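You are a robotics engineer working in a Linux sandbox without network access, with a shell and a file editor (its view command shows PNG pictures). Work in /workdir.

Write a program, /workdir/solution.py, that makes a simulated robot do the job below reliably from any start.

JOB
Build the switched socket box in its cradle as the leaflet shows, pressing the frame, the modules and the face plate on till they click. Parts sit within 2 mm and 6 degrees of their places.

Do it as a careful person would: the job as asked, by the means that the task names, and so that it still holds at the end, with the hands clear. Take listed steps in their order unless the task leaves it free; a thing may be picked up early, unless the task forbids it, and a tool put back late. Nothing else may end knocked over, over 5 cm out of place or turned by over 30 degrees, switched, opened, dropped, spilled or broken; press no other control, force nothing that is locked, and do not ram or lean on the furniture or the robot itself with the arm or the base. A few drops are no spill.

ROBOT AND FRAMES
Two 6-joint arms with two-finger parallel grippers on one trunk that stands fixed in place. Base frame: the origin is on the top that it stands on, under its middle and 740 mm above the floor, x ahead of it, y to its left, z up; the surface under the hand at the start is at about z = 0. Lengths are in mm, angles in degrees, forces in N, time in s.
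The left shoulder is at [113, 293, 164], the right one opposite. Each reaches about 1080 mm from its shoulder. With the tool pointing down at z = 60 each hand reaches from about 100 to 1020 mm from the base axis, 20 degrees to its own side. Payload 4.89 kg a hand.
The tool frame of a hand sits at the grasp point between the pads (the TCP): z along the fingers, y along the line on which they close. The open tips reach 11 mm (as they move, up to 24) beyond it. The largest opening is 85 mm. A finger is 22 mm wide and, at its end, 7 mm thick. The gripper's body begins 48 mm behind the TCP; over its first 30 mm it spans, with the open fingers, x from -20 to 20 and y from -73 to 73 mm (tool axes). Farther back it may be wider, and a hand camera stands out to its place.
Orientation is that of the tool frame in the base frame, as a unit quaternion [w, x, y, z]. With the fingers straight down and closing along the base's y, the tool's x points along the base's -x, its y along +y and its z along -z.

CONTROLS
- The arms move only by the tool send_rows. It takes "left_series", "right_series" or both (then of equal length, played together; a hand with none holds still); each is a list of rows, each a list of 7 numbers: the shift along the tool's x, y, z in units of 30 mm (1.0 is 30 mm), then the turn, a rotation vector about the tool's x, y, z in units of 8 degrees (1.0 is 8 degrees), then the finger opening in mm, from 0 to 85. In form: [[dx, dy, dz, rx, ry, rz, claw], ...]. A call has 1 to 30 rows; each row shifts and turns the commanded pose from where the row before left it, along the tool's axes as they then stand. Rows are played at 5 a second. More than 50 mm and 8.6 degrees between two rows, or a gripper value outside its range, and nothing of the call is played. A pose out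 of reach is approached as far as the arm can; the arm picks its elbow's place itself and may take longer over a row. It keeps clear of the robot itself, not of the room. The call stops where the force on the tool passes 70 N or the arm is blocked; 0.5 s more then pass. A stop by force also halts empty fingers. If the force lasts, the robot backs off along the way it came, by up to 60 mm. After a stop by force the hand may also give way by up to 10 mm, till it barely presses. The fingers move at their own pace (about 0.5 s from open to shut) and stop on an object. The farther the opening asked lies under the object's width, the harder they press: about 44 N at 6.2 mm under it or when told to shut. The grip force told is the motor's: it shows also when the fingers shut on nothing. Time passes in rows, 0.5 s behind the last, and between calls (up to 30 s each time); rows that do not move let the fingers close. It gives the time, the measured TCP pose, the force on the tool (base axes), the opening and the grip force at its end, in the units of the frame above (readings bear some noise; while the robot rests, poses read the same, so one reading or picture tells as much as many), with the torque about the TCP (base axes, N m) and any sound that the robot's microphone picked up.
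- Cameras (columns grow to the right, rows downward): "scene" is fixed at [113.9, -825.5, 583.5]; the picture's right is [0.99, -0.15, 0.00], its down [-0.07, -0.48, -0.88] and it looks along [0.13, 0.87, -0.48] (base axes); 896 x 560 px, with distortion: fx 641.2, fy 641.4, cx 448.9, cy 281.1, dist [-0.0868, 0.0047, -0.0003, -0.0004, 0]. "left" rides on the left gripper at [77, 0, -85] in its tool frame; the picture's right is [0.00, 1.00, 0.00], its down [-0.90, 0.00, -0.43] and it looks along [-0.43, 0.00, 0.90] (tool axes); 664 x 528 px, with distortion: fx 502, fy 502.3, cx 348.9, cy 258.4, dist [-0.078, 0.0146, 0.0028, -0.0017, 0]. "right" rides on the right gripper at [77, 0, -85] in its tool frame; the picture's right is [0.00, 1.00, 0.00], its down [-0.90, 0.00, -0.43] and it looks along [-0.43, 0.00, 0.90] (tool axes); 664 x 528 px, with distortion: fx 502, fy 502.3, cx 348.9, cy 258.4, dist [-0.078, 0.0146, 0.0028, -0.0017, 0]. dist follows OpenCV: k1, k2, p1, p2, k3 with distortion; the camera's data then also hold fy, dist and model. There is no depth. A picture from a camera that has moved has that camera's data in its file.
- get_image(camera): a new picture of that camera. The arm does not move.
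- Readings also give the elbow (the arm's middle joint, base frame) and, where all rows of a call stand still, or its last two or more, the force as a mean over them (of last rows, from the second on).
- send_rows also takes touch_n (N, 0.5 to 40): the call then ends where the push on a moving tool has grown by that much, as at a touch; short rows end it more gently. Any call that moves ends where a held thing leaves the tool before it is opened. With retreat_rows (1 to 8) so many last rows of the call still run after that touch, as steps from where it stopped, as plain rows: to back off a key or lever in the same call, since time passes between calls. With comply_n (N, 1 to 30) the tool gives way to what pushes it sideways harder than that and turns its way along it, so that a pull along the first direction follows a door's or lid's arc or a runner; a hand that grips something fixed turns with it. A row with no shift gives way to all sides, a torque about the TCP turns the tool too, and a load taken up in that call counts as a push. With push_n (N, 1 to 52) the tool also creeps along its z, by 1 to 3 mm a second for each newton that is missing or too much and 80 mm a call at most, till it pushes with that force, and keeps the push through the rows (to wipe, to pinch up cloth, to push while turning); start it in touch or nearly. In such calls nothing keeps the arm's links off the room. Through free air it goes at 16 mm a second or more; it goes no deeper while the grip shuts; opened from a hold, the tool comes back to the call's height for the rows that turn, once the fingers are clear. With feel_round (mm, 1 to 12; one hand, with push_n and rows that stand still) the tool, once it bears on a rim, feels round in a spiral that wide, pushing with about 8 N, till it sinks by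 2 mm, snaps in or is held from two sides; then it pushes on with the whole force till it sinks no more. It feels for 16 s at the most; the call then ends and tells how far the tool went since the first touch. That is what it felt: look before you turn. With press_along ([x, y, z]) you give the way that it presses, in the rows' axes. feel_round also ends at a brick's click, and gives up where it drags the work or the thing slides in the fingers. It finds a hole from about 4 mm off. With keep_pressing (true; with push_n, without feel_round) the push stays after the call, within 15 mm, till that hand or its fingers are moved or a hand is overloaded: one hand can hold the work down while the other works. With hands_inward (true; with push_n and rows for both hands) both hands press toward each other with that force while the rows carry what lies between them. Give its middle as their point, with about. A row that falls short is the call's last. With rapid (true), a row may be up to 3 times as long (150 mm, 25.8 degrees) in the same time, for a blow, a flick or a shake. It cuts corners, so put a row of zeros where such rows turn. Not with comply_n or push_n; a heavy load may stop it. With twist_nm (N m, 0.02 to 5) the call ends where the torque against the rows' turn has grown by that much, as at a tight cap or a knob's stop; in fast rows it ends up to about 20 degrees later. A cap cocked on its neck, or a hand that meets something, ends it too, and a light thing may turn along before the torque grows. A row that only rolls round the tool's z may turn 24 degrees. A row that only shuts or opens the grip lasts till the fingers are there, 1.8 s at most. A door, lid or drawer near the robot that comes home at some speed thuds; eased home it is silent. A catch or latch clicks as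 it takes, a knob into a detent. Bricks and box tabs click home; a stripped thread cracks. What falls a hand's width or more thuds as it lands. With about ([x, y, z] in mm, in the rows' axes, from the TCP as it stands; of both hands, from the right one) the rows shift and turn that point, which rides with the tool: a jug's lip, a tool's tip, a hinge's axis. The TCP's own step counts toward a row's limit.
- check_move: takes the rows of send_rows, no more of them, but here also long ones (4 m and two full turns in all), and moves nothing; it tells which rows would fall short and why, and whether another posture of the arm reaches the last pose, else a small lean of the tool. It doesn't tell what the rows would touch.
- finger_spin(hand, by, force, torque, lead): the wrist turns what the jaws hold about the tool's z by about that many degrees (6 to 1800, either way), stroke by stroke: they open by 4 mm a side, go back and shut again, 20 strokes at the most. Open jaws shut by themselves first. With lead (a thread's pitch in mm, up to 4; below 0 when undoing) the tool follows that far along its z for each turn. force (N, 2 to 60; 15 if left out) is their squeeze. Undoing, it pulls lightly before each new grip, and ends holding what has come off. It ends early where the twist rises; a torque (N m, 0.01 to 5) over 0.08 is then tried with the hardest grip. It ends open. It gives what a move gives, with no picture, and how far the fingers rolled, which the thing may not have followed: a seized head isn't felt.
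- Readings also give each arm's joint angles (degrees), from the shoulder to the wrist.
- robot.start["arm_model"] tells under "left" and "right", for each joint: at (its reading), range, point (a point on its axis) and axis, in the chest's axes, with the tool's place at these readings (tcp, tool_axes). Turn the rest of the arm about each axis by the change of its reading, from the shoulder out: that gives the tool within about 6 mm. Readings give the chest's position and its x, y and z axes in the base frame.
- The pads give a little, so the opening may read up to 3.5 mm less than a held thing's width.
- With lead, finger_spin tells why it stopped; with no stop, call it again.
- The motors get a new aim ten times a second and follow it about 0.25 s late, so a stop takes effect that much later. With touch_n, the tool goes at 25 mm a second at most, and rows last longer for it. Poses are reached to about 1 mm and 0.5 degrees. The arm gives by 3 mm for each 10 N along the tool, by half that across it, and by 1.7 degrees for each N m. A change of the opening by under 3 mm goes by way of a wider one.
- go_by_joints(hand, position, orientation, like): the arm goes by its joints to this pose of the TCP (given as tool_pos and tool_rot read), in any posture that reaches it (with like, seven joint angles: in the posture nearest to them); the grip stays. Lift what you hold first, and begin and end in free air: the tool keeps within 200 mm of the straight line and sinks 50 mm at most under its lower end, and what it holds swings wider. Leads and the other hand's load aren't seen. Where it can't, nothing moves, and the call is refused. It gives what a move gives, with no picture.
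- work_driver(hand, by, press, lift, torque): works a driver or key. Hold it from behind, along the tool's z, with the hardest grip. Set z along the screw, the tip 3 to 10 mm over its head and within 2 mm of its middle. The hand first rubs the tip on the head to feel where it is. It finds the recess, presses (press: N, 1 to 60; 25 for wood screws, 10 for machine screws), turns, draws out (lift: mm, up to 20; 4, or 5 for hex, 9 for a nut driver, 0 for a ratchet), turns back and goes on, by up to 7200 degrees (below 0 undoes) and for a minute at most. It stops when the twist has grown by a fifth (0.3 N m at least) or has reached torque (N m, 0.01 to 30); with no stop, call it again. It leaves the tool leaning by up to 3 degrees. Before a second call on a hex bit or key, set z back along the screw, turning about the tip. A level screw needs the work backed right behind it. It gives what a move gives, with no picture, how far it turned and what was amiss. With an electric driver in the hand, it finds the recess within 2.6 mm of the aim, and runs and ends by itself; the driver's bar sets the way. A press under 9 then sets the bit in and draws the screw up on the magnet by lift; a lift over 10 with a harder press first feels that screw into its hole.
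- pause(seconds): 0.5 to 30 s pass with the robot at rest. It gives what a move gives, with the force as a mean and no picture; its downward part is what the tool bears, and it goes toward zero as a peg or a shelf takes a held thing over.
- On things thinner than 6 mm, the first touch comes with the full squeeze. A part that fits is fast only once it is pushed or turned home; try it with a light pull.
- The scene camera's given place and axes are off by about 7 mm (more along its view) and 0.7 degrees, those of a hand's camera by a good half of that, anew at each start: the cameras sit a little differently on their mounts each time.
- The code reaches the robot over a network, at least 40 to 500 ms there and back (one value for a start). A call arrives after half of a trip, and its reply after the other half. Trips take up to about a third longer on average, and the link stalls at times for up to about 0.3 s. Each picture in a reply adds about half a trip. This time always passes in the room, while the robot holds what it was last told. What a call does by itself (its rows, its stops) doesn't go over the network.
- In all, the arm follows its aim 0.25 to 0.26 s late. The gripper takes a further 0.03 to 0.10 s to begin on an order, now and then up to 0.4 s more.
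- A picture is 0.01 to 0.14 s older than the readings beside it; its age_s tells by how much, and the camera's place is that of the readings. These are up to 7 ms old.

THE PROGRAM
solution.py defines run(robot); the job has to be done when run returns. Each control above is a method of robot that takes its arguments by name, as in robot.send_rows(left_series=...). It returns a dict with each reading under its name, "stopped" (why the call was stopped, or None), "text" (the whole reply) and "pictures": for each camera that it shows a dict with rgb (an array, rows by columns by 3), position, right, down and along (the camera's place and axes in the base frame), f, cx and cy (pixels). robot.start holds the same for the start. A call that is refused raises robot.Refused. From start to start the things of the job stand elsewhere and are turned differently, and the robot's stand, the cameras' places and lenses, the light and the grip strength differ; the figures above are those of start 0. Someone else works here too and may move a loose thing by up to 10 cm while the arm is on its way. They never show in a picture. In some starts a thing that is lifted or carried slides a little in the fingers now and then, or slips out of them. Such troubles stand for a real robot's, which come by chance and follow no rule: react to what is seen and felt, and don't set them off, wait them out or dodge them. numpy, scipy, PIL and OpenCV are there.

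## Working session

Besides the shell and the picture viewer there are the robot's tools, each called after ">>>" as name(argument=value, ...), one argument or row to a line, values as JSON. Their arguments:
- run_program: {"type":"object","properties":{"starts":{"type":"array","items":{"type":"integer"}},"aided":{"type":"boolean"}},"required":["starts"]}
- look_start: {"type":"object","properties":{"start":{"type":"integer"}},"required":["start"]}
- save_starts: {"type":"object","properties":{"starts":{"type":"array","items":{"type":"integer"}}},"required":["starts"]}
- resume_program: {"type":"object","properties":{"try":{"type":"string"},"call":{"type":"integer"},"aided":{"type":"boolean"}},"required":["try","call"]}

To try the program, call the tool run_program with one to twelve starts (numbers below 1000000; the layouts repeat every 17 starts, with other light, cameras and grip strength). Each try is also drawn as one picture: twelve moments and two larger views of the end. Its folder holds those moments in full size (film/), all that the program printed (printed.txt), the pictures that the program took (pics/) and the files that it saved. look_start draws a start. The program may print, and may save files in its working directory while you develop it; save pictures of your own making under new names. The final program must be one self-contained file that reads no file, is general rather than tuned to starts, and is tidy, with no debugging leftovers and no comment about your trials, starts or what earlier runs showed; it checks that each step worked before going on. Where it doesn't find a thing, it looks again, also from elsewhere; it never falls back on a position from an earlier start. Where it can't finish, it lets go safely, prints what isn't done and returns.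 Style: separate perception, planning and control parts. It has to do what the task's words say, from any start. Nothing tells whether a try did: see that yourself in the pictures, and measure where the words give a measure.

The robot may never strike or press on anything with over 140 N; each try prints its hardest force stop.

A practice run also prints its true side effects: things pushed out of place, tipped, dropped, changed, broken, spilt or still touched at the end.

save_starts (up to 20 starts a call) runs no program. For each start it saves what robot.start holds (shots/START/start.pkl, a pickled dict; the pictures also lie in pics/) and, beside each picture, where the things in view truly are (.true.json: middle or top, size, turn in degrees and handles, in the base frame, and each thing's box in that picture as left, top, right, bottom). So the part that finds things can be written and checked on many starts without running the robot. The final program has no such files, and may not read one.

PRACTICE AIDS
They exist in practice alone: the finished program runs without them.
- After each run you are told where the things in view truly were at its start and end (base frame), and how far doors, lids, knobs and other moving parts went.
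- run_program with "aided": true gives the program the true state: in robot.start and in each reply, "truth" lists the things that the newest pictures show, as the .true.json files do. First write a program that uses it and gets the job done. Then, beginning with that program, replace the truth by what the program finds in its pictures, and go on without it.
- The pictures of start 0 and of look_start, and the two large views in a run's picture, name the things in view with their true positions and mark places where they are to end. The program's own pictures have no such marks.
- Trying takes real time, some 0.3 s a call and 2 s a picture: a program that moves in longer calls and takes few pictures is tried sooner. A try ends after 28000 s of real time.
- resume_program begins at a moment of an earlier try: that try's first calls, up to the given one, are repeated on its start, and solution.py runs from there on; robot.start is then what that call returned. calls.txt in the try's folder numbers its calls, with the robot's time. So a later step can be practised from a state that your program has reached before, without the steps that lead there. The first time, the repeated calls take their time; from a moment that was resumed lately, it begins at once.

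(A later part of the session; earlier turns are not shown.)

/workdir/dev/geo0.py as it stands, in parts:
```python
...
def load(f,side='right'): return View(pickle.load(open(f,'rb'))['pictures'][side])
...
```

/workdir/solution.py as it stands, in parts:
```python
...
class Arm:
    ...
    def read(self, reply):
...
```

>>> run_program(
  starts=[1029,1030,1031,1032,1033,1034,1035,1036,1037,1038,1039,1040],
  aided=false,
)

```text
start 1029: the program ran to its end; ended at 578 s after 427 calls; force stops 0; side effects: none; picture: runs/036_start1029/film.png
truly, at the start (base frame, mm): green terminal block middle [202.0, -134.0, 8.0], turned 159.0 degrees; black cord entry middle [407.0, 49.0, 18.0], turned 15.0 degrees; black cord entry middle [332.0, 287.0, 9.0], turned 132.0 degrees; grey mounting frame middle [355.0, 165.0, 23.0], turned -90.0 degrees; outlet module middle [192.0, 185.0, 10.0], turned 136.0 degrees; red switch module middle [344.0, -341.0, 15.0], turned -175.0 degrees; red switch module middle [239.0, -338.0, 15.0], turned -31.0 degrees; outlet module middle [189.0, -274.0, 14.0], turned 161.0 degrees; face plate middle [400.0, -241.0, 17.0], turned -152.0 degrees; socket leaflet middle [605.0, 37.0, 133.0], turned -88.0 degrees; blue lead plug middle [543.0, -480.0, 8.0], turned 179.0 degrees; blue connector middle [540.0, -520.0, 7.0], turned 180.0 degrees; green lead plug middle [523.0, -560.0, 8.0], turned 180.0 degrees; green connector middle [520.0, -600.0, 7.0], turned 169.0 degrees; blue lead middle [387.0, -500.0, 3.0]; black lead plug middle [583.0, -665.0, 8.0], turned 180.0 degrees
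truly, at the end (base frame, mm): black cord entry middle [256.0, 4.0, 30.0], turned 90.0 degrees; black cord entry middle [256.0, -52.0, 30.0], turned 90.0 degrees; grey mounting frame middle [285.0, -25.0, 43.0], turned -90.0 degrees; outlet module middle [286.0, -58.0, 42.0], turned -90.0 degrees; red switch module middle [286.0, -14.0, 43.0], turned -90.0 degrees; red switch module middle [286.0, -36.0, 43.0], turned -90.0 degrees; outlet module middle [286.0, 8.0, 42.0], turned -90.0 degrees; face plate middle [285.0, -25.0, 47.0], turned -90.0 degrees; socket back shell middle [285.0, -25.0, 27.0], turned -90.0 degrees; socket work board middle [330.0, -25.0, 10.0], turned -90.0 degrees; folded blue t-shirt middle [107.0, -770.0, 31.0], turned -89.0 degrees; folded blue t-shirt middle [110.0, -766.0, 10.0], turned -91.0 degrees
Setback: the fingers met something at the outlet.
Setback: the fingers met something at the outlet.
Setback: the outlet no longer lies where it was seen.
The socket box is built.

start 1030: the program ran to its end; ended at 628 s after 459 calls; force stops 0; side effects: none; picture: runs/036_start1030/film.png
truly, at the start (base frame, mm): green terminal block middle [354.0, 94.0, 7.0], turned -110.0 degrees; black cord entry middle [21.0, -112.0, 9.0], turned 152.0 degrees; black cord entry middle [122.0, 305.0, 9.0], turned -123.0 degrees; grey mounting frame middle [255.0, 165.0, 23.0], turned -90.0 degrees; outlet module middle [0.0, -220.0, 14.0], turned 94.0 degrees; red switch module middle [131.0, 94.0, 24.0], turned -161.0 degrees; red switch module middle [296.0, 19.0, 24.0], turned 170.0 degrees; outlet module middle [327.0, -162.0, 23.0], turned 89.0 degrees; face plate middle [299.0, -243.0, 17.0], turned 28.0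 degrees; socket leaflet middle [511.0, -18.0, 133.0], turned -91.0 degrees; blue lead plug middle [443.0, -480.0, 8.0], turned 179.0 degrees; red connector middle [440.0, 430.0, 7.0], turned -179.0 degrees; red lead plug middle [443.0, 470.0, 8.0], turned -178.0 degrees; blue connector middle [440.0, -520.0, 7.0], turned 180.0 degrees
truly, at the end (base frame, mm): black cord entry middle [156.0, 4.0, 30.0], turned 90.0 degrees; black cord entry middle [157.0, -52.0, 30.0], turned 90.0 degrees; grey mounting frame middle [185.0, -24.0, 43.0], turned -90.0 degrees; outlet module middle [186.0, -57.0, 42.0], turned -90.0 degrees; red switch module middle [185.0, -13.0, 43.0], turned 90.0 degrees; red switch module middle [186.0, -35.0, 43.0], turned 90.0 degrees; outlet module middle [186.0, 9.0, 42.0], turned -90.0 degrees; face plate middle [185.0, -24.0, 47.0], turned 91.0 degrees; socket back shell middle [185.0, -24.0, 27.0], turned -90.0 degrees; socket work board middle [230.0, -25.0, 10.0], turned -90.0 degrees; socket leaflet middle [511.0, -18.0, 133.0], turned -91.0 degrees
Setback: the terminal block no longer lies where it was seen.
Setback: the fingers met something at the terminal block.
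Setback: the terminal block no longer lies where it was seen.
Setback: the fingers met something at the terminal block.
The socket box is built.

start 1031: the program ran to its end; ended at 542 s after 358 calls; force stops 0; side effects: none; picture: runs/036_start1031/film.png
truly, at the start (base frame, mm): green terminal block middle [394.0, 13.0, 13.0], turned -130.0 degrees; black cord entry middle [320.0, 20.0, 18.0], turned 109.0 degrees; grey mounting frame middle [305.0, 215.0, 23.0], turned -90.0 degrees; red switch module middle [373.0, 79.0, 24.0], turned -103.0 degrees; red switch module middle [270.0, -275.0, 15.0], turned 91.0 degrees; outlet module middle [300.0, 91.0, 23.0], turned -14.0 degrees; face plate middle [337.0, -131.0, 17.0], turned 78.0 degrees; socket leaflet middle [552.0, -41.0, 133.0], turned -86.0 degrees; blue connector middle [490.0, -470.0, 7.0], turned 180.0 degrees; blue lead plug middle [493.0, -430.0, 8.0], turned 179.0 degrees; green lead plug middle [473.0, -510.0, 8.0], turned 180.0 degrees; green connector middle [470.0, -550.0, 7.0], turned 169.0 degrees; black lead plug middle [533.0, -615.0, 8.0], turned 180.0 degrees; black connector middle [530.0, -655.0, 7.0], turned 169.0 degrees; socket work board middle [280.0, 25.0, 10.0], turned -90.0 degrees; socket back shell middle [235.0, 25.0, 27.0], turned -90.0 degrees
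truly, at the end (base frame, mm): black cord entry middle [206.0, -3.0, 30.0], turned -90.0 degrees; black cord entry middle [207.0, 53.0, 30.0], turned 89.0 degrees; outlet module middle [235.0, -8.0, 42.0], turned -90.0 degrees; red switch module middle [235.0, 36.0, 43.0], turned -90.0 degrees; red switch module middle [236.0, 14.0, 43.0], turned -90.0 degrees; outlet module middle [235.0, 58.0, 42.0], turned 90.0 degrees; face plate middle [235.0, 25.0, 47.0], turned 90.0 degrees; socket back shell middle [235.0, 25.0, 27.0], turned -90.0 degrees; socket work board middle [280.0, 25.0, 10.0], turned -90.0 degrees; socket leaflet middle [552.0, -41.0, 133.0], turned -86.0 degrees
The socket box is built.

start 1032: the program ran to its end; ended at 565 s after 407 calls; force stops 0; side effects: none; picture: runs/036_start1032/film.png
truly, at the start (base frame, mm): green terminal block middle [136.0, -18.0, 8.0], turned 122.0 degrees; black cord entry middle [363.0, 46.0, 18.0], turned 94.0 degrees; black cord entry middle [292.0, 193.0, 18.0], turned -11.0 degrees; grey mounting frame middle [305.0, 115.0, 23.0], turned -90.0 degrees; outlet module middle [225.0, 19.0, 23.0], turned -142.0 degrees; red switch module middle [142.0, -241.0, 10.0], turned 179.0 degrees; red switch module middle [312.0, -97.0, 24.0], turned 119.0 degrees; outlet module middle [419.0, -65.0, 10.0], turned 25.0 degrees; face plate middle [290.0, -322.0, 17.0], turned 93.0 degrees; socket leaflet middle [555.0, -83.0, 133.0], turned -94.0 degrees; blue lead plug middle [493.0, -530.0, 8.0], turned 179.0 degrees; blue connector middle [490.0, -570.0, 7.0], turned 180.0 degrees; green lead plug middle [473.0, -610.0, 8.0], turned 180.0 degrees; green connector middle [470.0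, -650.0, 7.0], turned 169.0 degrees; red connector middle [490.0, 380.0, 7.0], turned -179.0 degrees; blue lead middle [337.0, -550.0, 3.0]
truly, at the end (base frame, mm): black cord entry middle [207.0, -102.0, 30.0], turned 90.0 degrees; black cord entry middle [207.0, -46.0, 30.0], turned 90.0 degrees; grey mounting frame middle [236.0, -74.0, 43.0], turned -90.0 degrees; outlet module middle [236.0, -41.0, 42.0], turned -90.0 degrees; red switch module middle [236.0, -86.0, 43.0], turned -90.0 degrees; red switch module middle [236.0, -63.0, 43.0], turned -90.0 degrees; outlet module middle [236.0, -108.0, 42.0], turned -90.0 degrees; face plate middle [236.0, -74.0, 47.0], turned -90.0 degrees; socket back shell middle [236.0, -74.0, 27.0], turned -90.0 degrees; socket work board middle [280.0, -75.0, 10.0], turned -90.0 degrees; socket leaflet middle [555.0, -83.0, 133.0], turned -94.0 degrees
The socket box is built.

start 1033: the program ran to its end; ended at 821 s after 472 calls; force stops 0; side effects: none; picture: runs/036_start1033/film.png
truly, at the start (base frame, mm): green terminal block middle [369.0, 4.0, 17.0], turned -103.0 degrees; black cord entry middle [306.0, 235.0, 9.0], turned -17.0 degrees; black cord entry middle [184.0, -53.0, 9.0], turned 153.0 degrees; grey mounting frame middle [355.0, 115.0, 23.0], turned -90.0 degrees; outlet module middle [430.0, -296.0, 23.0], turned 123.0 degrees; red switch module middle [318.0, -393.0, 15.0], turned 134.0 degrees; outlet module middle [111.0, -107.0, 14.0], turned 53.0 degrees; face plate middle [393.0, -153.0, 17.0], turned 102.0 degrees; socket leaflet middle [607.0, -41.0, 133.0], turned -89.0 degrees; blue lead middle [387.0, -550.0, 3.0]; socket work board middle [330.0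, -75.0, 10.0], turned -90.0 degrees; green lead middle [367.0, -630.0, 3.0]; socket back shell middle [285.0, -75.0, 27.0], turned -90.0 degrees; blue lead plug middle [543.0, -530.0, 8.0], turned 179.0 degrees; green lead plug middle [523.0, -610.0, 8.0], turned 180.0 degrees; blue connector middle [540.0, -570.0, 7.0], turned 180.0 degrees
truly, at the end (base frame, mm): black cord entry middle [256.0, -46.0, 30.0], turned -90.0 degrees; black cord entry middle [257.0, -102.0, 30.0], turned -91.0 degrees; grey mounting frame middle [286.0, -75.0, 43.0], turned -90.0 degrees; outlet module middle [286.0, -108.0, 42.0], turned 90.0 degrees; red switch module middle [286.0, -63.0, 43.0], turned 90.0 degrees; red switch module middle [286.0, -86.0, 43.0], turned -90.0 degrees; outlet module middle [286.0, -42.0, 42.0], turned 90.0 degrees; face plate middle [286.0, -75.0, 47.0], turned 90.0 degrees; socket back shell middle [286.0, -75.0, 27.0], turned -90.0 degrees; socket work board middle [330.0, -75.0, 10.0], turned -90.0 degrees; folded blue t-shirt middle [107.0, -820.0, 31.0], turned -89.0 degrees; folded blue t-shirt middle [110.0, -816.0, 10.0], turned -91.0 degrees
Setback: the cord entry has slipped out of the fingers.
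Setback: the cord entry is not in its place.
Setback: there is no way to take hold of the cord entry.
Setback: there is no way to take hold of the cord entry.
Setback: the frame has slipped out of the fingers.
Setback: the frame is not in its place.
Setback: the switch has slipped out of the fingers.
Setback: the switch is not in its place.
The socket box is built.

start 1034: the program ran to its end; ended at 561 s after 392 calls; force stops 0; side effects: none; picture: runs/036_start1034/film.png
truly, at the start (base frame, mm): green terminal block middle [324.0, -218.0, 17.0], turned -11.0 degrees; black cord entry middle [193.0, 250.0, 9.0], turned -139.0 degrees; black cord entry middle [205.0, 336.0, 9.0], turned -7.0 degrees; grey mounting frame middle [355.0, 165.0, 23.0], turned -90.0 degrees; outlet module middle [206.0, -320.0, 14.0], turned 138.0 degrees; red switch module middle [197.0, -190.0, 15.0], turned -134.0 degrees; red switch module middle [374.0, -153.0, 24.0], turned -88.0 degrees; outlet module middle [313.0, -293.0, 23.0], turned 132.0 degrees; face plate middle [386.0, -298.0, 17.0], turned 90.0 degrees; socket leaflet middle [607.0, -66.0, 133.0], turned -94.0 degrees; blue lead plug middle [543.0, -480.0, 8.0], turned 179.0 degrees; blue lead middle [387.0, -500.0, 3.0]; blue connector middle [540.0, -520.0, 7.0], turned 180.0 degrees; green lead plug middle [523.0, -560.0, 8.0], turned 180.0 degrees; green connector middle [520.0, -600.0, 7.0], turned 169.0 degrees; green lead middle [367.0, -580.0, 3.0]
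truly, at the end (base frame, mm): black cord entry middle [257.0, -53.0, 30.0], turned 90.0 degrees; grey mounting frame middle [285.0, -25.0, 43.0], turned -90.0 degrees; outlet module middle [286.0, -58.0, 42.0], turned 90.0 degrees; red switch module middle [286.0, -36.0, 43.0], turned 90.0 degrees; face plate middle [285.0, -25.0, 47.0], turned 90.0 degrees; socket back shell middle [285.0, -25.0, 27.0], turned -90.0 degrees; socket work board middle [330.0, -25.0, 10.0], turned -90.0 degrees; socket leaflet middle [607.0, -66.0, 133.0], turned -94.0 degrees
The socket box is built.

start 1035: the program ran to its end; ended at 585 s after 349 calls; force stops 0; side effects: none; picture: runs/036_start1035/film.png
truly, at the start (base frame, mm): green terminal block middle [247.0, 226.0, 17.0], turned -179.0 degrees; black cord entry middle [376.0, 164.0, 18.0], turned -28.0 degrees; grey mounting frame middle [305.0, 215.0, 23.0], turned -90.0 degrees; outlet module middle [400.0, 41.0, 18.0], turned -104.0 degrees; red switch module middle [311.0, 55.0, 24.0], turned 95.0 degrees; outlet module middle [228.0, -367.0, 14.0], turned 60.0 degrees; face plate middle [374.0, -63.0, 17.0], turned -112.0 degrees; socket leaflet middle [564.0, 143.0, 133.0], turned -89.0 degrees; red connector middle [490.0, 480.0, 7.0], turned -179.0 degrees; red lead plug middle [493.0, 520.0, 8.0], turned -178.0 degrees; yellow connector middle [470.0, 555.0, 7.0], turned 172.0 degrees; yellow lead plug middle [473.0, 595.0, 8.0], turned 180.0 degrees; socket work board middle [280.0, 25.0, 10.0], turned -90.0 degrees; red lead middle [337.0, 501.0, 3.0]; blue lead plug middle [493.0, -430.0, 8.0], turned 179.0 degrees; socket back shell middle [235.0, 25.0, 27.0], turned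 -90.0 degrees
truly, at the end (base frame, mm): black cord entry middle [207.0, -3.0, 30.0], turned -90.0 degrees; grey mounting frame middle [236.0, 25.0, 43.0], turned -90.0 degrees; outlet module middle [236.0, -8.0, 42.0], turned -90.0 degrees; face plate middle [236.0, 25.0, 47.0], turned -90.0 degrees; socket back shell middle [236.0, 25.0, 27.0], turned -90.0 degrees; socket work board middle [280.0, 25.0, 10.0], turned -90.0 degrees
The socket box is built.

start 1036: the program ran to its end; ended at 495 s after 346 calls; force stops 0; side effects: none; picture: runs/036_start1036/film.png
truly, at the start (base frame, mm): green terminal block middle [137.0, -214.0, 8.0], turned -160.0 degrees; black cord entry middle [282.0, 154.0, 18.0], turned 158.0 degrees; black cord entry middle [139.0, -130.0, 9.0], turned -4.0 degrees; grey mounting frame middle [305.0, 65.0, 23.0], turned -90.0 degrees; outlet module middle [372.0, -220.0, 23.0], turned -65.0 degrees; red switch module middle [329.0, -46.0, 24.0], turned -26.0 degrees; red switch module middle [339.0, -141.0, 24.0], turned -112.0 degrees; outlet module middle [404.0, -142.0, 14.0], turned -151.0 degrees; face plate middle [346.0, -408.0, 16.0], turned -59.0 degrees; socket leaflet middle [564.0, -126.0, 133.0], turned -91.0 degrees; blue lead middle [337.0, -600.0, 3.0]; blue lead plug middle [493.0, -580.0, 8.0], turned 179.0 degrees; green lead plug middle [473.0, -660.0, 8.0], turned 180.0 degrees; blue connector middle [490.0, -620.0, 7.0], turned 180.0 degrees; green lead middle [317.0, -680.0, 3.0]; green connector middle [470.0, -700.0, 7.0], turned 169.0 degrees
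truly, at the end (base frame, mm): black cord entry middle [206.0, -154.0, 30.0], turned 89.0 degrees; black cord entry middle [206.0, -98.0, 30.0], turned 90.0 degrees; grey mounting frame middle [235.0, -126.0, 43.0], turned -90.0 degrees; outlet module middle [235.0, -93.0, 42.0], turned -90.0 degrees; red switch module middle [235.0, -115.0, 43.0], turned 90.0 degrees; red switch module middle [235.0, -137.0, 43.0], turned -90.0 degrees; outlet module middle [236.0, -159.0, 42.0], turned 90.0 degrees; face plate middle [235.0, -126.0, 47.0], turned -89.0 degrees; socket back shell middle [235.0, -126.0, 27.0], turned -90.0 degrees; socket work board middle [280.0, -126.0, 10.0], turned -90.0 degrees; socket leaflet middle [564.0, -126.0, 133.0], turned -91.0 degrees
Setback: the face plate no longer lies where it was seen.
The socket box is built.

start 1037: the program ran to its end; ended at 513 s after 348 calls; force stops 0; side effects: none; picture: runs/036_start1037/film.png
truly, at the start (base frame, mm): green terminal block middle [108.0, 264.0, 8.0], turned -95.0 degrees; black cord entry middle [322.0, 173.0, 18.0], turned -129.0 degrees; black cord entry middle [453.0, 136.0, 9.0], turned -30.0 degrees; grey mounting frame middle [355.0, 265.0, 23.0], turned -90.0 degrees; outlet module middle [141.0, 143.0, 14.0], turned -153.0 degrees; red switch module middle [359.0, -88.0, 24.0], turned -9.0 degrees; red switch module middle [187.0, 182.0, 10.0], turned -56.0 degrees; outlet module middle [424.0, -44.0, 23.0], turned 52.0 degrees; socket leaflet middle [600.0, 70.0, 133.0], turned -86.0 degrees; red connector middle [540.0, 530.0, 7.0], turned -179.0 degrees; red lead plug middle [543.0, 570.0, 8.0], turned -178.0 degrees; yellow connector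 middle [520.0, 605.0, 7.0], turned 172.0 degrees; yellow lead plug middle [523.0, 645.0, 8.0], turned 180.0 degrees; red lead middle [387.0, 551.0, 3.0]; socket work board middle [330.0, 75.0, 10.0], turned -90.0 degrees; socket back shell middle [285.0, 75.0, 27.0], turned -90.0 degrees
truly, at the end (base frame, mm): black cord entry middle [257.0, 47.0, 30.0], turned 90.0 degrees; black cord entry middle [257.0, 103.0, 30.0], turned 90.0 degrees; outlet module middle [286.0, 109.0, 42.0], turned -90.0 degrees; red switch module middle [286.0, 87.0, 43.0], turned -90.0 degrees; red switch module middle [286.0, 64.0, 43.0], turned -90.0 degrees; outlet module middle [286.0, 43.0, 42.0], turned 90.0 degrees; face plate middle [286.0, 76.0, 47.0], turned 90.0 degrees; socket back shell middle [286.0, 76.0, 27.0], turned -90.0 degrees; socket work board middle [330.0, 75.0, 10.0], turned -90.0 degrees
The socket box is built.

start 1038: the program ran to its end; ended at 554 s after 411 calls; force stops 0; side effects: none; picture: runs/036_start1038/film.png
truly, at the start (base frame, mm): green terminal block middle [281.0, 332.0, 8.0], turned -19.0 degrees; black cord entry middle [289.0, -41.0, 18.0], turned -141.0 degrees; grey mounting frame middle [305.0, 215.0, 23.0], turned -90.0 degrees; outlet module middle [379.0, 73.0, 23.0], turned 68.0 degrees; red switch module middle [384.0, -294.0, 15.0], turned 93.0 degrees; red switch module middle [194.0, -322.0, 15.0], turned -151.0 degrees; outlet module middle [368.0, -36.0, 23.0], turned -177.0 degrees; face plate middle [343.0, -173.0, 17.0], turned -68.0 degrees; socket leaflet middle [537.0, -38.0, 133.0], turned -90.0 degrees; blue lead plug middle [493.0, -430.0, 8.0], turned 179.0 degrees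; blue connector middle [490.0, -470.0, 7.0], turned 180.0 degrees; black lead plug middle [533.0, -615.0, 8.0], turned 180.0 degrees; socket work board middle [280.0, 25.0, 10.0], turned -90.0 degrees
truly, at the end (base frame, mm): grey mounting frame middle [235.0, 24.0, 43.0], turned -90.0 degrees; outlet module middle [235.0, -9.0, 42.0], turned -90.0 degrees; red switch module middle [235.0, 35.0, 43.0], turned -90.0 degrees; red switch module middle [235.0, 13.0, 43.0], turned 90.0 degrees; outlet module middle [236.0, 57.0, 42.0], turned -90.0 degrees; face plate middle [235.0, 24.0, 47.0], turned -90.0 degrees; socket back shell middle [235.0, 24.0, 27.0], turned -90.0 degrees; socket work board middle [280.0, 24.0, 10.0], turned -90.0 degrees; folded blue t-shirt middle [57.0, -720.0, 31.0], turned -89.0 degrees; folded blue t-shirt middle [60.0, -716.0, 10.0], turned -91.0 degrees; socket leaflet middle [537.0, -38.0, 133.0], turned -90.0 degrees
Setback: the fingers met something at the terminal block.
Setback: the terminal block no longer lies where it was seen.
The socket box is built.

start 1039: the program ran to its end; ended at 493 s after 344 calls; force stops 0; side effects: none; picture: runs/036_start1039/film.png
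truly, at the start (base frame, mm): green terminal block middle [365.0, 289.0, 8.0], turned 4.0 degrees; black cord entry middle [368.0, -154.0, 18.0], turned -170.0 degrees; black cord entry middle [189.0, 169.0, 9.0], turned -126.0 degrees; grey mounting frame middle [355.0, 165.0, 23.0], turned -90.0 degrees; outlet module middle [141.0, -261.0, 14.0], turned 39.0 degrees; red switch module middle [263.0, -399.0, 15.0], turned -63.0 degrees; red switch module middle [195.0, 37.0, 15.0], turned 8.0 degrees; outlet module middle [410.0, -72.0, 23.0], turned 23.0 degrees; face plate middle [355.0, -287.0, 17.0], turned -90.0 degrees; socket leaflet middle [606.0, 36.0, 133.0], turned -86.0 degrees; red connector middle [540.0, 430.0, 7.0], turned -179.0 degrees; socket work board middle [330.0, -25.0, 10.0], turned -90.0 degrees; red lead plug middle [543.0, 470.0, 8.0], turned -178.0 degrees; blue lead plug middle [543.0, -480.0, 8.0], turned 179.0 degrees; socket back shell middle [285.0, -25.0, 27.0], turned -90.0 degrees; yellow connector middle [520.0, 505.0, 7.0], turned 172.0 degrees
truly, at the end (base frame, mm): black cord entry middle [257.0, -53.0, 30.0], turned 90.0 degrees; black cord entry middle [257.0, 3.0, 30.0], turned -90.0 degrees; grey mounting frame middle [286.0, -25.0, 43.0], turned -90.0 degrees; outlet module middle [286.0, -58.0, 42.0], turned 90.0 degrees; red switch module middle [286.0, -36.0, 43.0], turned -90.0 degrees; red switch module middle [286.0, -14.0, 43.0], turned 90.0 degrees; outlet module middle [286.0, 8.0, 42.0], turned 90.0 degrees; face plate middle [286.0, -25.0, 47.0], turned -90.0 degrees; socket back shell middle [286.0, -25.0, 27.0], turned -90.0 degrees; socket work board middle [330.0, -25.0, 10.0], turned -90.0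 degrees; folded blue t-shirt middle [107.0, -770.0, 31.0], turned -89.0 degrees
The socket box is built.

start 1040: the program ran to its end; ended at 464 s after 326 calls; force stops 0; side effects: none; picture: runs/036_start1040/film.png
truly, at the start (base frame, mm): green terminal block middle [191.0, -159.0, 8.0], turned 47.0 degrees; black cord entry middle [359.0, -37.0, 18.0], turned -83.0 degrees; black cord entry middle [191.0, 94.0, 9.0], turned -73.0 degrees; grey mounting frame middle [355.0, 115.0, 23.0], turned -90.0 degrees; outlet module middle [207.0, -320.0, 14.0], turned 5.0 degrees; red switch module middle [423.0, -50.0, 24.0], turned 121.0 degrees; red switch module middle [325.0, -169.0, 24.0], turned -164.0 degrees; outlet module middle [432.0, -161.0, 23.0], turned 48.0 degrees; face plate middle [415.0, -262.0, 17.0], turned 92.0 degrees; socket leaflet middle [595.0, -42.0, 133.0], turned -89.0 degrees; green lead plug middle [523.0, -610.0, 8.0], turned 180.0 degrees; green connector middle [520.0, -650.0, 7.0], turned 169.0 degrees; green lead middle [367.0, -630.0, 3.0]; blue connector middle [540.0, -570.0, 7.0], turned 180.0 degrees; blue lead middle [387.0, -550.0, 3.0]; black lead middle [427.0, -735.0, 3.0]
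truly, at the end (base frame, mm): black cord entry middle [257.0, -103.0, 30.0], turned 89.0 degrees; black cord entry middle [257.0, -47.0, 30.0], turned -90.0 degrees; grey mounting frame middle [286.0, -75.0, 43.0], turned -90.0 degrees; outlet module middle [286.0, -108.0, 42.0], turned 90.0 degrees; red switch module middle [286.0, -64.0, 43.0], turned -90.0 degrees; red switch module middle [286.0, -86.0, 43.0], turned 90.0 degrees; outlet module middle [286.0, -42.0, 42.0], turned 90.0 degrees; face plate middle [286.0, -75.0, 47.0], turned 90.0 degrees; socket back shell middle [286.0, -75.0, 27.0], turned -90.0 degrees; socket work board middle [330.0, -75.0, 10.0], turned -90.0 degrees; folded blue t-shirt middle [107.0, -820.0, 31.0], turned -89.0 degrees
The socket box is built.
```

View /workdir/runs/036_start1035/film.png

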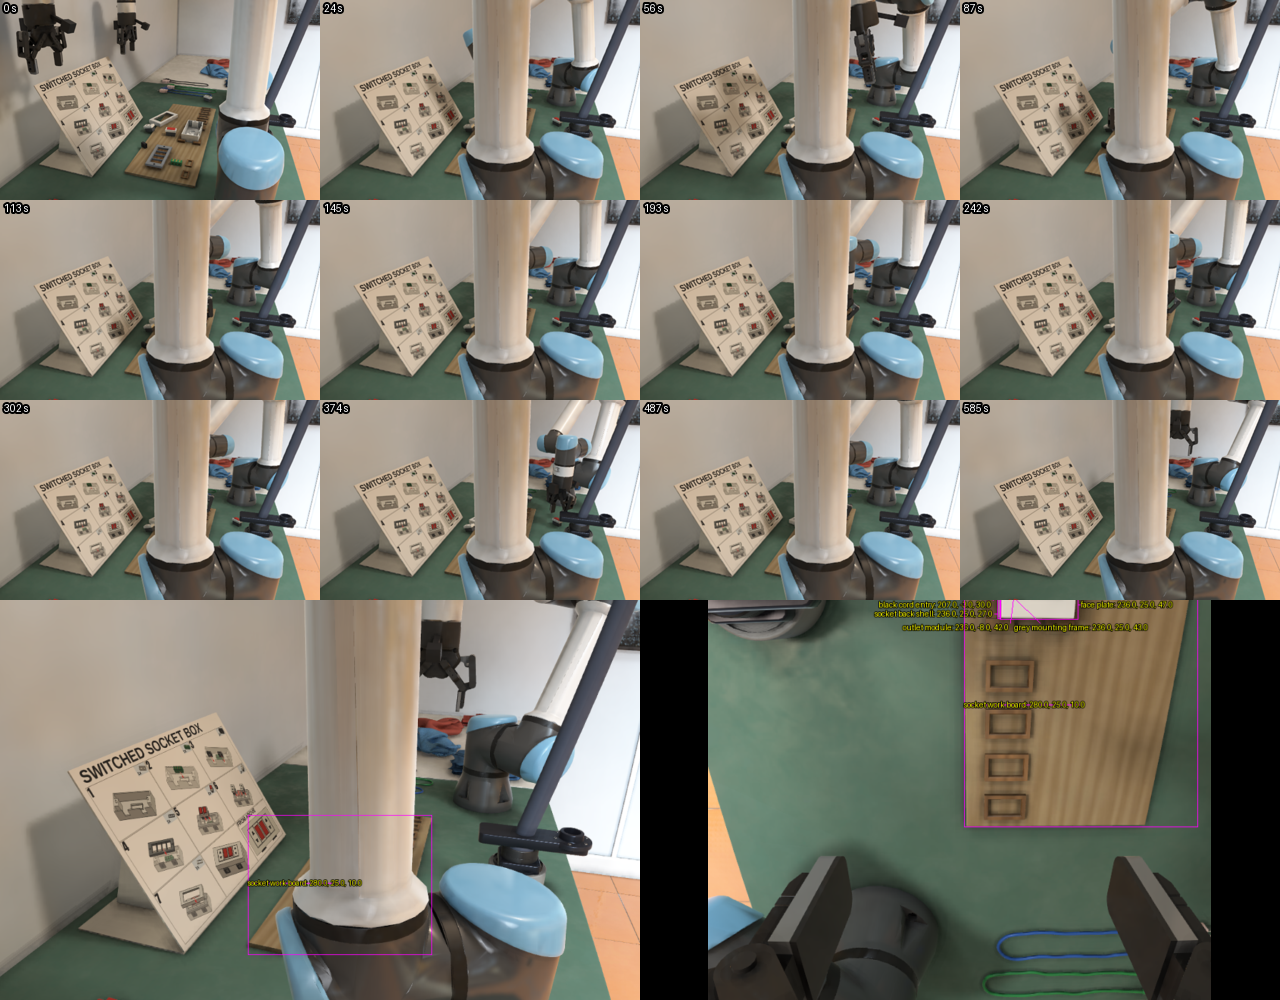

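```bash
cd /workdir/runs; for s in 1034 1035 1038; do ls 036_start$s; ls 036_start$s/film; ls 036_start$s/pics | grep png | tail -8; done; cp /workdir/solution.py /workdir/dev/solution_036.py
```

```text
calls.txt
film
film.png
pics
printed.txt
solution.py
00_0s.png
01_30s.png
02_57s.png
03_91s.png
04_115s.png
05_145s.png
06_186s.png
07_233s.png
08_293s.png
09_383s.png
10_473s.png
11_561s.png
403_right.png
405_right.png
413_right.png
416_right.png
419_right.png
424_right.png
427_right.png
429_right.png
calls.txt
film
film.png
pics
printed.txt
solution.py
00_0s.png
01_24s.png
02_56s.png
03_87s.png
04_113s.png
05_145s.png
06_193s.png
07_242s.png
08_302s.png
09_374s.png
10_487s.png
11_585s.png
358_right.png
361_right.png
369_right.png
372_right.png
375_right.png
380_right.png
384_right.png
389_right.png
calls.txt
film
film.png
pics
printed.txt
solution.py
00_0s.png
01_29s.png
02_60s.png
03_86s.png
04_116s.png
05_152s.png
06_191s.png
07_240s.png
08_298s.png
09_369s.png
10_461s.png
11_554s.png
419_left.png
423_left.png
430_left.png
433_left.png
436_left.png
441_left.png
445_left.png
448_left.png
```

```bash
cd /workdir/runs; python3 - <<'E'
from PIL import Image
import glob
rows=[]
for s in (1034,1035,1038):
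    fs=sorted(glob.glob(f'036_start{s}/pics/*.png'))[-6:]
    print(fs)
    rows.append([Image.open(f).convert('RGB').resize((332,264)) for f in fs])
im=Image.new('RGB',(332*6,264*3))
for j,r in enumerate(rows):
    for i,p in enumerate(r): im.paste(p,(332*i,264*j))
im.save('/tmp/a.png')
E
tail -22 036_start1035/calls.txt | cut -c1-220; grep -n "^def run" -B75 -A25 /workdir/solution.py
```

```text
['036_start1034/pics/413_right.png', '036_start1034/pics/416_right.png', '036_start1034/pics/419_right.png', '036_start1034/pics/424_right.png', '036_start1034/pics/427_right.png', '036_start1034/pics/429_right.png']
['036_start1035/pics/369_right.png', '036_start1035/pics/372_right.png', '036_start1035/pics/375_right.png', '036_start1035/pics/380_right.png', '036_start1035/pics/384_right.png', '036_start1035/pics/389_right.png']
['036_start1038/pics/430_left.png', '036_start1038/pics/433_left.png', '036_start1038/pics/436_left.png', '036_start1038/pics/441_left.png', '036_start1038/pics/445_left.png', '036_start1038/pics/448_left.png']
328 548.0 s check_move
329 551.4 s send_rows
330 551.8 s get_image
331 554.6 s send_rows
332 556.1 s send_rows
333 557.8 s send_rows
334 559.4 s send_rows
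335 559.9 s get_image
336 560.9 s check_move
337 564.3 s send_rows
338 565.7 s send_rows
339 566.1 s get_image
340 568.8 s send_rows
341 570.2 s send_rows
342 571.6 s send_rows
343 572.0 s get_image
344 575.6 s send_rows
345 577.7 s send_rows
346 579.5 s send_rows
347 581.5 s send_rows
348 582.0 s check_move
349 584.6 s send_rows
2273-            if part.kind is kind and part.tilt < 42.0:
2274-                if self.pick(part, lambda arm: fitting_grasps(hands.space(arm), part, step, self.bench.seat(step), arm.tool)):
2275-                    return
2276-            grasp = self.pick(part, lambda arm: rolling_grasps(hands.space(arm), self.bench, part))
2277-            if grasp is not None and not hands.lay_down(grasp.rest):
2278-                raise Setback(f"there is no place to lay the {part.kind.name}")
2279-            if grasp is None and not self.slide(part):
2280-                part.inspected, part.failures, self.missed = False, part.failures + 1, []
2281-                raise Setback(f"there is no way to take hold of the {part.kind.name}")
2282-        raise Setback(f"the {kind.name} does not come to stand upright")
2283-
2284-    def pick(self, part, grasps_of):
2285-        """Picks a part up by the first grasp that either hand can get to and that has not failed before; gives that grasp, or None."""
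2286-        for arm in (self.hands.arm, self.hands.other):
2287-            untried = (grasp for grasp in grasps_of(arm)
2288-                       if not any(by is arm and max(gap(tool, part.pose @ grasp.pose)) < 5.0 for by, tool in self.missed))
2289-            for grasp in itertools.islice(untried, 8):
2290-                if arm is not self.hands.arm:
2291-                    self.change_over()
2292-                self.missed.append((arm, part.pose @ grasp.pose))
2293-                if self.hands.pick(part, grasp):
2294-                    self.missed = []
2295-                    return grasp
2296-        return None
2297-
2298-    def slide(self, part):
2299-        """Slides a part with either hand to where there is room to take hold of it; tells whether there was a way."""
2300-        for opening, arm in itertools.product(SLIDING_OPENINGS, (self.hands.arm, self.hands.other)):
2301-            for path in sliding_paths(self.hands.space(arm), part, opening):
2302-                if arm is not self.hands.arm:
2303-                    self.change_over()
2304-                if self.hands.slide(part, path, opening):
2305-                    return True
2306-        return False
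2307-
2308-    def box_views(self, step):
2309-        views = self.hands.look_around(apply(self.bench.seat(step), LEAFLET_STEPS[step][0].shape.middle), CLOSE)
2310-        if not views:
2311-            raise Setback("there is no place from which to look at the box")
2312-        self.bench.located = any(self.bench.track_shell(view) for view in reversed(views))
2313-        if not self.bench.located:
2314-            raise Setback("the box no longer stands where it was")
2315-        return views
2316-
2317-    def secure(self, step):
2318-        """Looks whether a step's part lies in its place and presses it home if it is not yet. If it is not, it counts as loose."""
2319-        bench, kind = self.bench, LEAFLET_STEPS[step][0]
2320-        views = self.box_views(step)
2321-        state, seen = bench.state_of(views, step)
2322-        if state == ENTERED or state == SEATED and kind.snaps:
2323-            home = self.hands.press(step)
2324-            views = self.box_views(step)
2325-            state, seen = (SEATED, None) if self.hands.clicked() else bench.state_of(views, step)
2326-            if state == SEATED and kind.snaps and not (self.hands.clicked() or home):
2327-                raise Setback(f"the {kind.name} has not clicked")
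2328-        if state == SEATED:
2329-            bench.done.add(step)
2330-            return
2331-        bench.begun.discard(step)
2332-        bench.miss(kind, bench.seat(step)[:3, 3])
2333-        for view in views:
2334-            bench.take_in(view)
2335-        if seen.borne_out and seen.edges > CLEAR_EDGES:
2336-            bench.note(replace(seen, inspected=True))
2337-        raise Setback(f"the {kind.name} is not in its place")
2338-
2339-    def check_inner_parts(self, step):
2340-        """Checks the parts that the frame is to cover; those that have come out of place count as not done."""
2341-        views = self.box_views(step)
2342-        self.bench.done -= {earlier for earlier in range(step) if self.bench.state_of(views, earlier)[0] != SEATED}
2343-        if self.next_step() != step:
2344-            raise Setback(f"the {LEAFLET_STEPS[self.next_step()][0].name} has come out of its place")
2345-        self.inside_checked = True
2346-
2347-
2348:def run(robot):
2349-    job, setbacks = Job(robot), [0] * len(LEAFLET_STEPS)
2350-    while (step := job.next_step()) is not None and setbacks[step] < SETBACKS_PER_STEP and job.vain_searches < VAIN_SEARCHES:
2351-        try:
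2352-            job.proceed()
2353-        except (Setback, robot.Refused) as setback:
2354-            print(f"Setback: {setback}.")
2355-            setbacks[job.next_step() or 0] += 1
2356-    try:
2357-        job.hands.withdraw()
2358-    except (Setback, robot.Refused) as setback:
2359-        print(f"The hand is not clear: {setback}.")
2360-    missing = [kind.name for step, (kind, _) in enumerate(LEAFLET_STEPS) if step not in job.bench.done]
2361-    print("Not fitted: " + ", ".join(missing) + "." if missing else "The socket box is built.")
```

View /tmp/a.png

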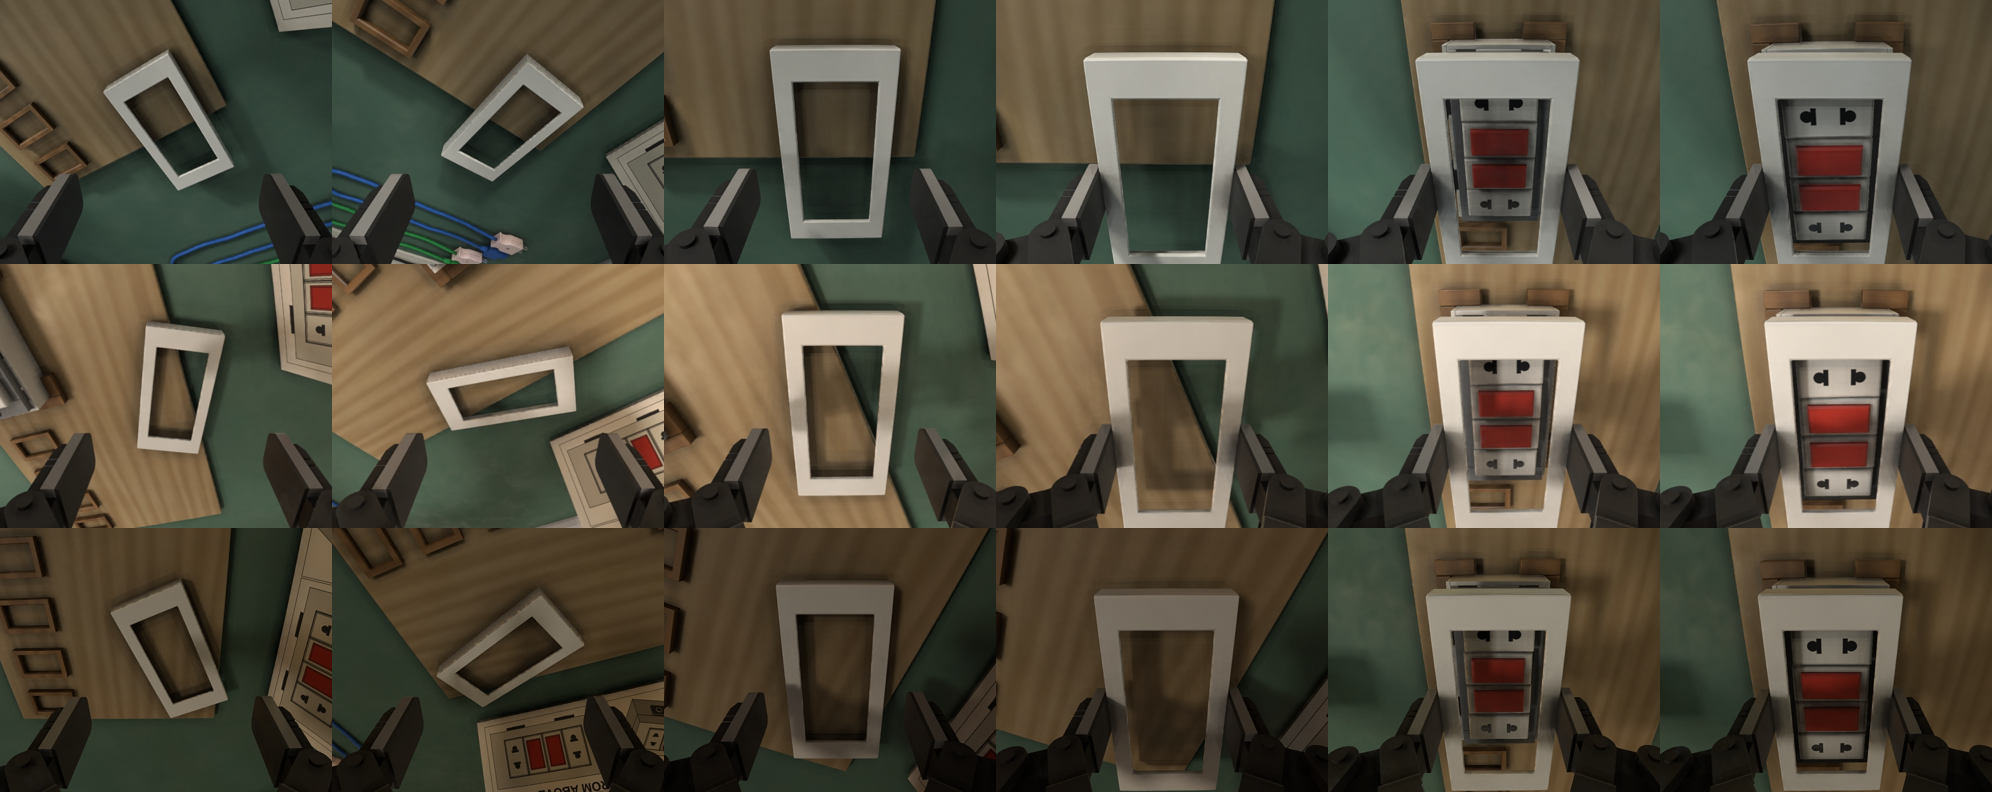

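```bash
cd /workdir; grep -n "LEAFLET_STEPS =" -A14 solution.py; cat runs/036_start1034/pics/429_right.json; cd runs; python3 - <<'E'
import json,glob,numpy as np,cv2
shell={1029:(285,-25),1030:(185,-24),1031:(235,25),1032:(236,-74),1033:(286,-75),1034:(285,-25),1035:(236,25),1036:(235,-126),1037:(286,76),1038:(235,24),1039:(286,-25),1040:(286,-75)}
tiles=[]
for s,(x,y) in shell.items():
    best=None
    for f in sorted(glob.glob(f'036_start{s}/pics/*.png')):
        if 'scene' in f: continue
        try: c=json.load(open(f[:-4]+'.json'))
        except Exception: continue
        p=np.array(c['position']);R=np.array([c['right'],c['down'],c['along']])
        q=R@(np.array([x,y,25.])-p)
        if not 60<q[2]<300: continue
        u=c['f']*q[0]/q[2]+c['cx'];v=c['f']*q[1]/q[2]+c['cy']
        if not(150<u<520 and 90<v<400): continue
        gx,gy=np.meshgrid(np.arange(-45,45,.33),np.arange(-75,75,.33),indexing='ij')
        P=np.stack([x-gx,y-gy,np.full_like(gx,28)],-1)
        Q=(P-p)@R.T
        a=Q[...,0]/Q[...,2];b=Q[...,1]/Q[...,2];r=a*a+b*b;k=1+c['dist'][0]*r+c['dist'][1]*r*r
        im=cv2.remap(cv2.imread(f),(c['f']*a*k+c['cx']).astype('f4'),(c['f']*b*k+c['cy']).astype('f4'),1)
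        h=cv2.cvtColor(im[50:220,60:400],cv2.COLOR_BGR2HSV)
        g=((h[...,0]>40)&(h[...,0]<85)&(h[...,1]>110)&(h[...,2]>25)).sum()
        lit=np.median(h[...,2])
        cand=(f,im,g,lit)
        if g>1500: 
            best=(best or [])+[cand]
    top=max(b[3] for b in best)
    f,im,g,lit=[b for b in best if b[3]>0.78*top][-1]
    im=np.clip(im*(170/max(lit,1)),0,255).astype('u1')
    cv2.putText(im,f[9:13]+' '+f.split('/')[-1],(4,16),0,.55,(0,255,255),1); tiles.append(im)
cv2.imwrite('/tmp/a.png',np.vstack([np.hstack(tiles[i:i+4]) for i in (0,4,8)]))
E
```

```text
366:LEAFLET_STEPS = [(TERMINAL, shift(0.0, 2.0, 3.3) @ turn("z", 90.0)),
367-                 (ENTRY, shift(-28.0, -28.8, 12.0)), (ENTRY, shift(28.0, -28.8, 12.0)),
368-                 (FRAME, shift(0.0, 0.0, 30.0)),
369-                 (SWITCH, shift(-11.0, 0.0, 19.0)), (SWITCH, shift(11.0, 0.0, 19.0)),
370-                 (OUTLET, shift(-33.0, 0.0, 19.0)), (OUTLET, shift(33.0, 0.0, 19.0)),
371-                 (PLATE, shift(0.0, 0.0, 30.0))]
372-
373-
374-def on_board(placed):
375-    """The pose made level and set on the board's top."""
376-    return shift(*placed[:2, 3], BOARD_THICKNESS) @ turn("z", heading(placed[:3, 0]))
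377-
378-
379-@lru_cache(maxsize=None)
380-def box_shape(steps):
{"position": [286.6, 51.1, 159.8], "right": [1.0, -0.0094, 0.0034], "down": [-0.01, -0.9032, 0.4291], "along": [-0.0009, -0.4291, -0.9033], "f": 502.0, "cx": 348.9, "cy": 258.4, "fy": 502.3, "dist": [-0.078, 0.0146, 0.0028, -0.0017, 0], "model": "radial", "age_s": 0.041}
```

View /tmp/a.png

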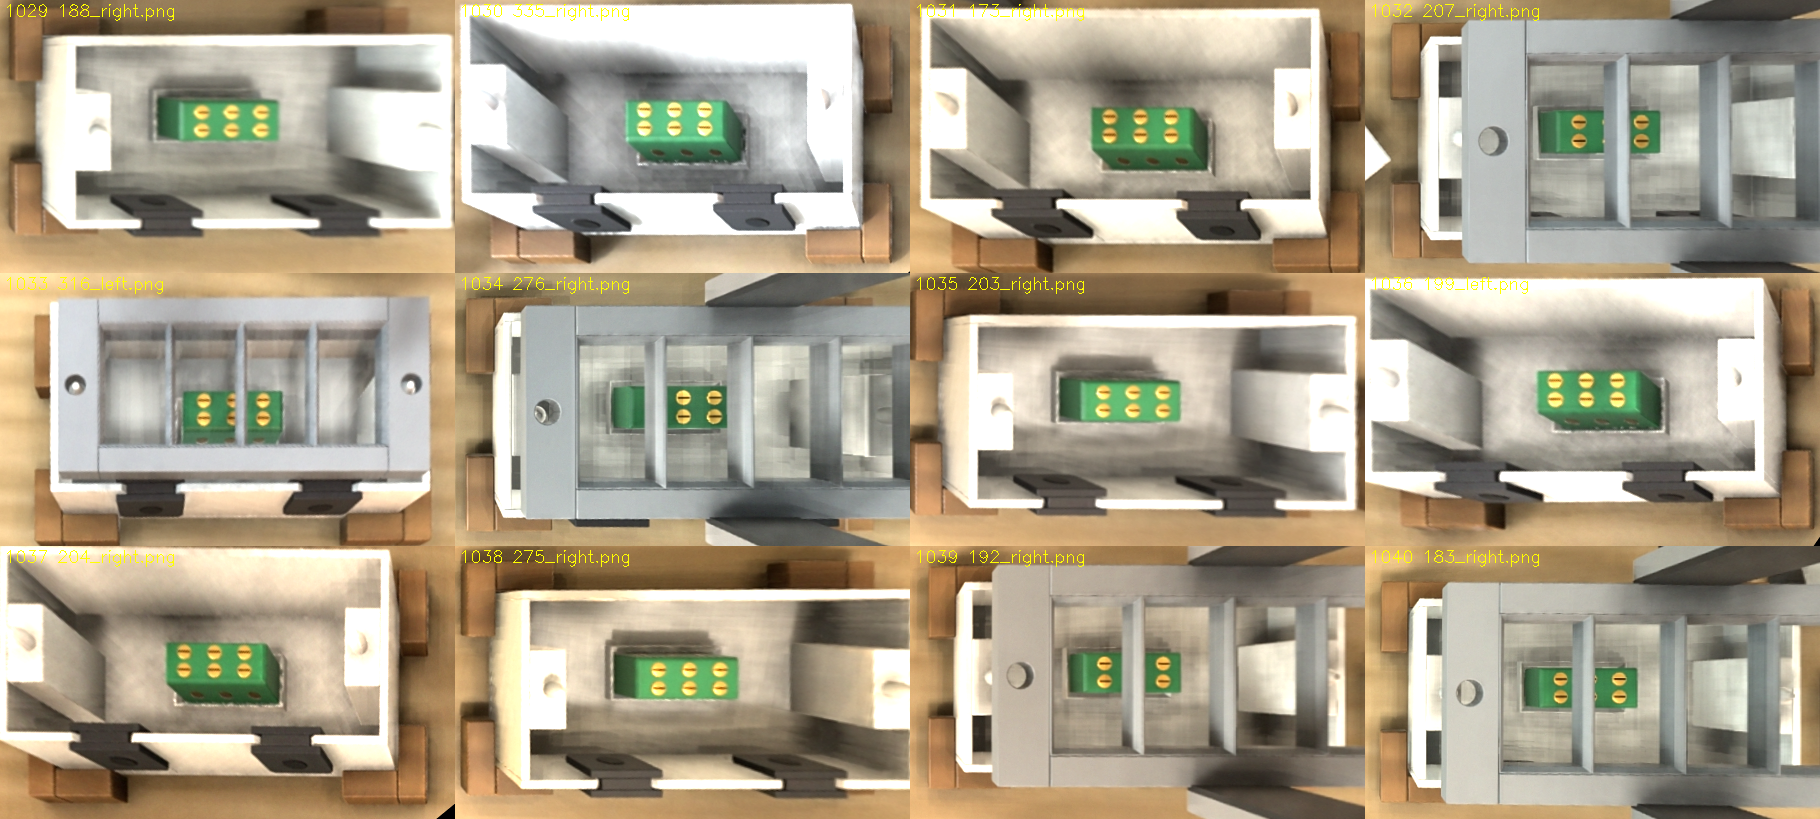

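```bash
cd /workdir; python3 - <<'E'
import ast,re,collections
src=open('solution.py').read(); t=ast.parse(src)
uses=collections.Counter()
for n in ast.walk(t):
    if isinstance(n,ast.Name) and isinstance(n.ctx,ast.Load): uses[n.id]+=1
    if isinstance(n,ast.Attribute) and isinstance(n.ctx,ast.Load): uses[n.attr]+=1
for n in ast.walk(t):
    if isinstance(n,(ast.FunctionDef,ast.ClassDef)) and not uses[n.name] and not n.name.startswith('__'): print('unused def',n.name)
    if isinstance(n,(ast.Import,ast.ImportFrom)):
        for a in n.names:
            if not uses[(a.asname or a.name).split('.')[0]]: print('unused import',a.name)
    if isinstance(n,ast.Attribute) and isinstance(n.ctx,ast.Store) and not uses[n.attr]: print('unused attr',n.attr)
for n in t.body:
    if isinstance(n,ast.Assign):
        for m in ast.walk(n):
            if isinstance(m,ast.Name) and isinstance(m.ctx,ast.Store) and not uses[m.id]: print('unused const',m.id)
print('longest line',max(map(len,src.splitlines())))
E
sed -n 1,32p solution.py; grep -n "^# \|print(" solution.py; cmp solution.py runs/036_start1040/solution.py && echo same-as-run
```

```text
unused def wrap
unused def run
unused attr force
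longest line 149
"""Builds the switched socket box in its cradle, step by step as the leaflet shows.

Parts of the program: frames and shapes, perception, planning, control, the job.
Lengths are in mm and angles in degrees; a pose is a 4 x 4 matrix in the robot's base frame.
"""
import heapq
import itertools
from dataclasses import dataclass, replace
from functools import cached_property, lru_cache

import cv2
import numpy as np
from scipy.spatial import ConvexHull
from scipy.spatial.distance import cdist
from scipy.spatial.transform import Rotation

# ======================================================================================
# Frames
# ======================================================================================

UP = np.array([0.0, 0.0, 1.0])


def pose(rotation=None, position=(0.0, 0.0, 0.0)):
    matrix = np.eye(4)
    if rotation is not None:
        matrix[:3, :3] = rotation
    matrix[:3, 3] = position
    return matrix


def shift(x=0.0, y=0.0, z=0.0):
17:# ======================================================================================
18:# Frames
19:# ======================================================================================
105:# ======================================================================================
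106:# Shapes
107:# ======================================================================================
226:# ======================================================================================
227:# The kit. Each thing's frame lies in the middle of its underside, with z up.
228:# ======================================================================================
365:# The leaflet's steps in their order: each part with its seat in the shell's frame.
387:# ======================================================================================
388:# Perception: pictures and edges
389:# ======================================================================================
569:# ======================================================================================
570:# Perception: colours, and finding things by them
571:# ======================================================================================
573:# Per material, its looks in light, shade and glare: log brightness, log red/green, log blue/green, and their spreads.
1021:# ======================================================================================
1022:# Perception: what is known about the bench
1023:# ======================================================================================
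1215:# ======================================================================================
1216:# Planning: the arms' reach and clearance
1217:# ======================================================================================
1505:# ======================================================================================
1506:# Planning: grasps and places
1507:# ======================================================================================
1754:# ======================================================================================
1755:# Control: one arm
1756:# ======================================================================================
1843:# ======================================================================================
1844:# Control: both hands and what they can do
1845:# ======================================================================================
2134:# ======================================================================================
2135:# The job
2136:# ======================================================================================
2354:            print(f"Setback: {setback}.")
2359:        print(f"The hand is not clear: {setback}.")
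2361:    print("Not fitted: " + ", ".join(missing) + "." if missing else "The socket box is built.")
same-as-run
```

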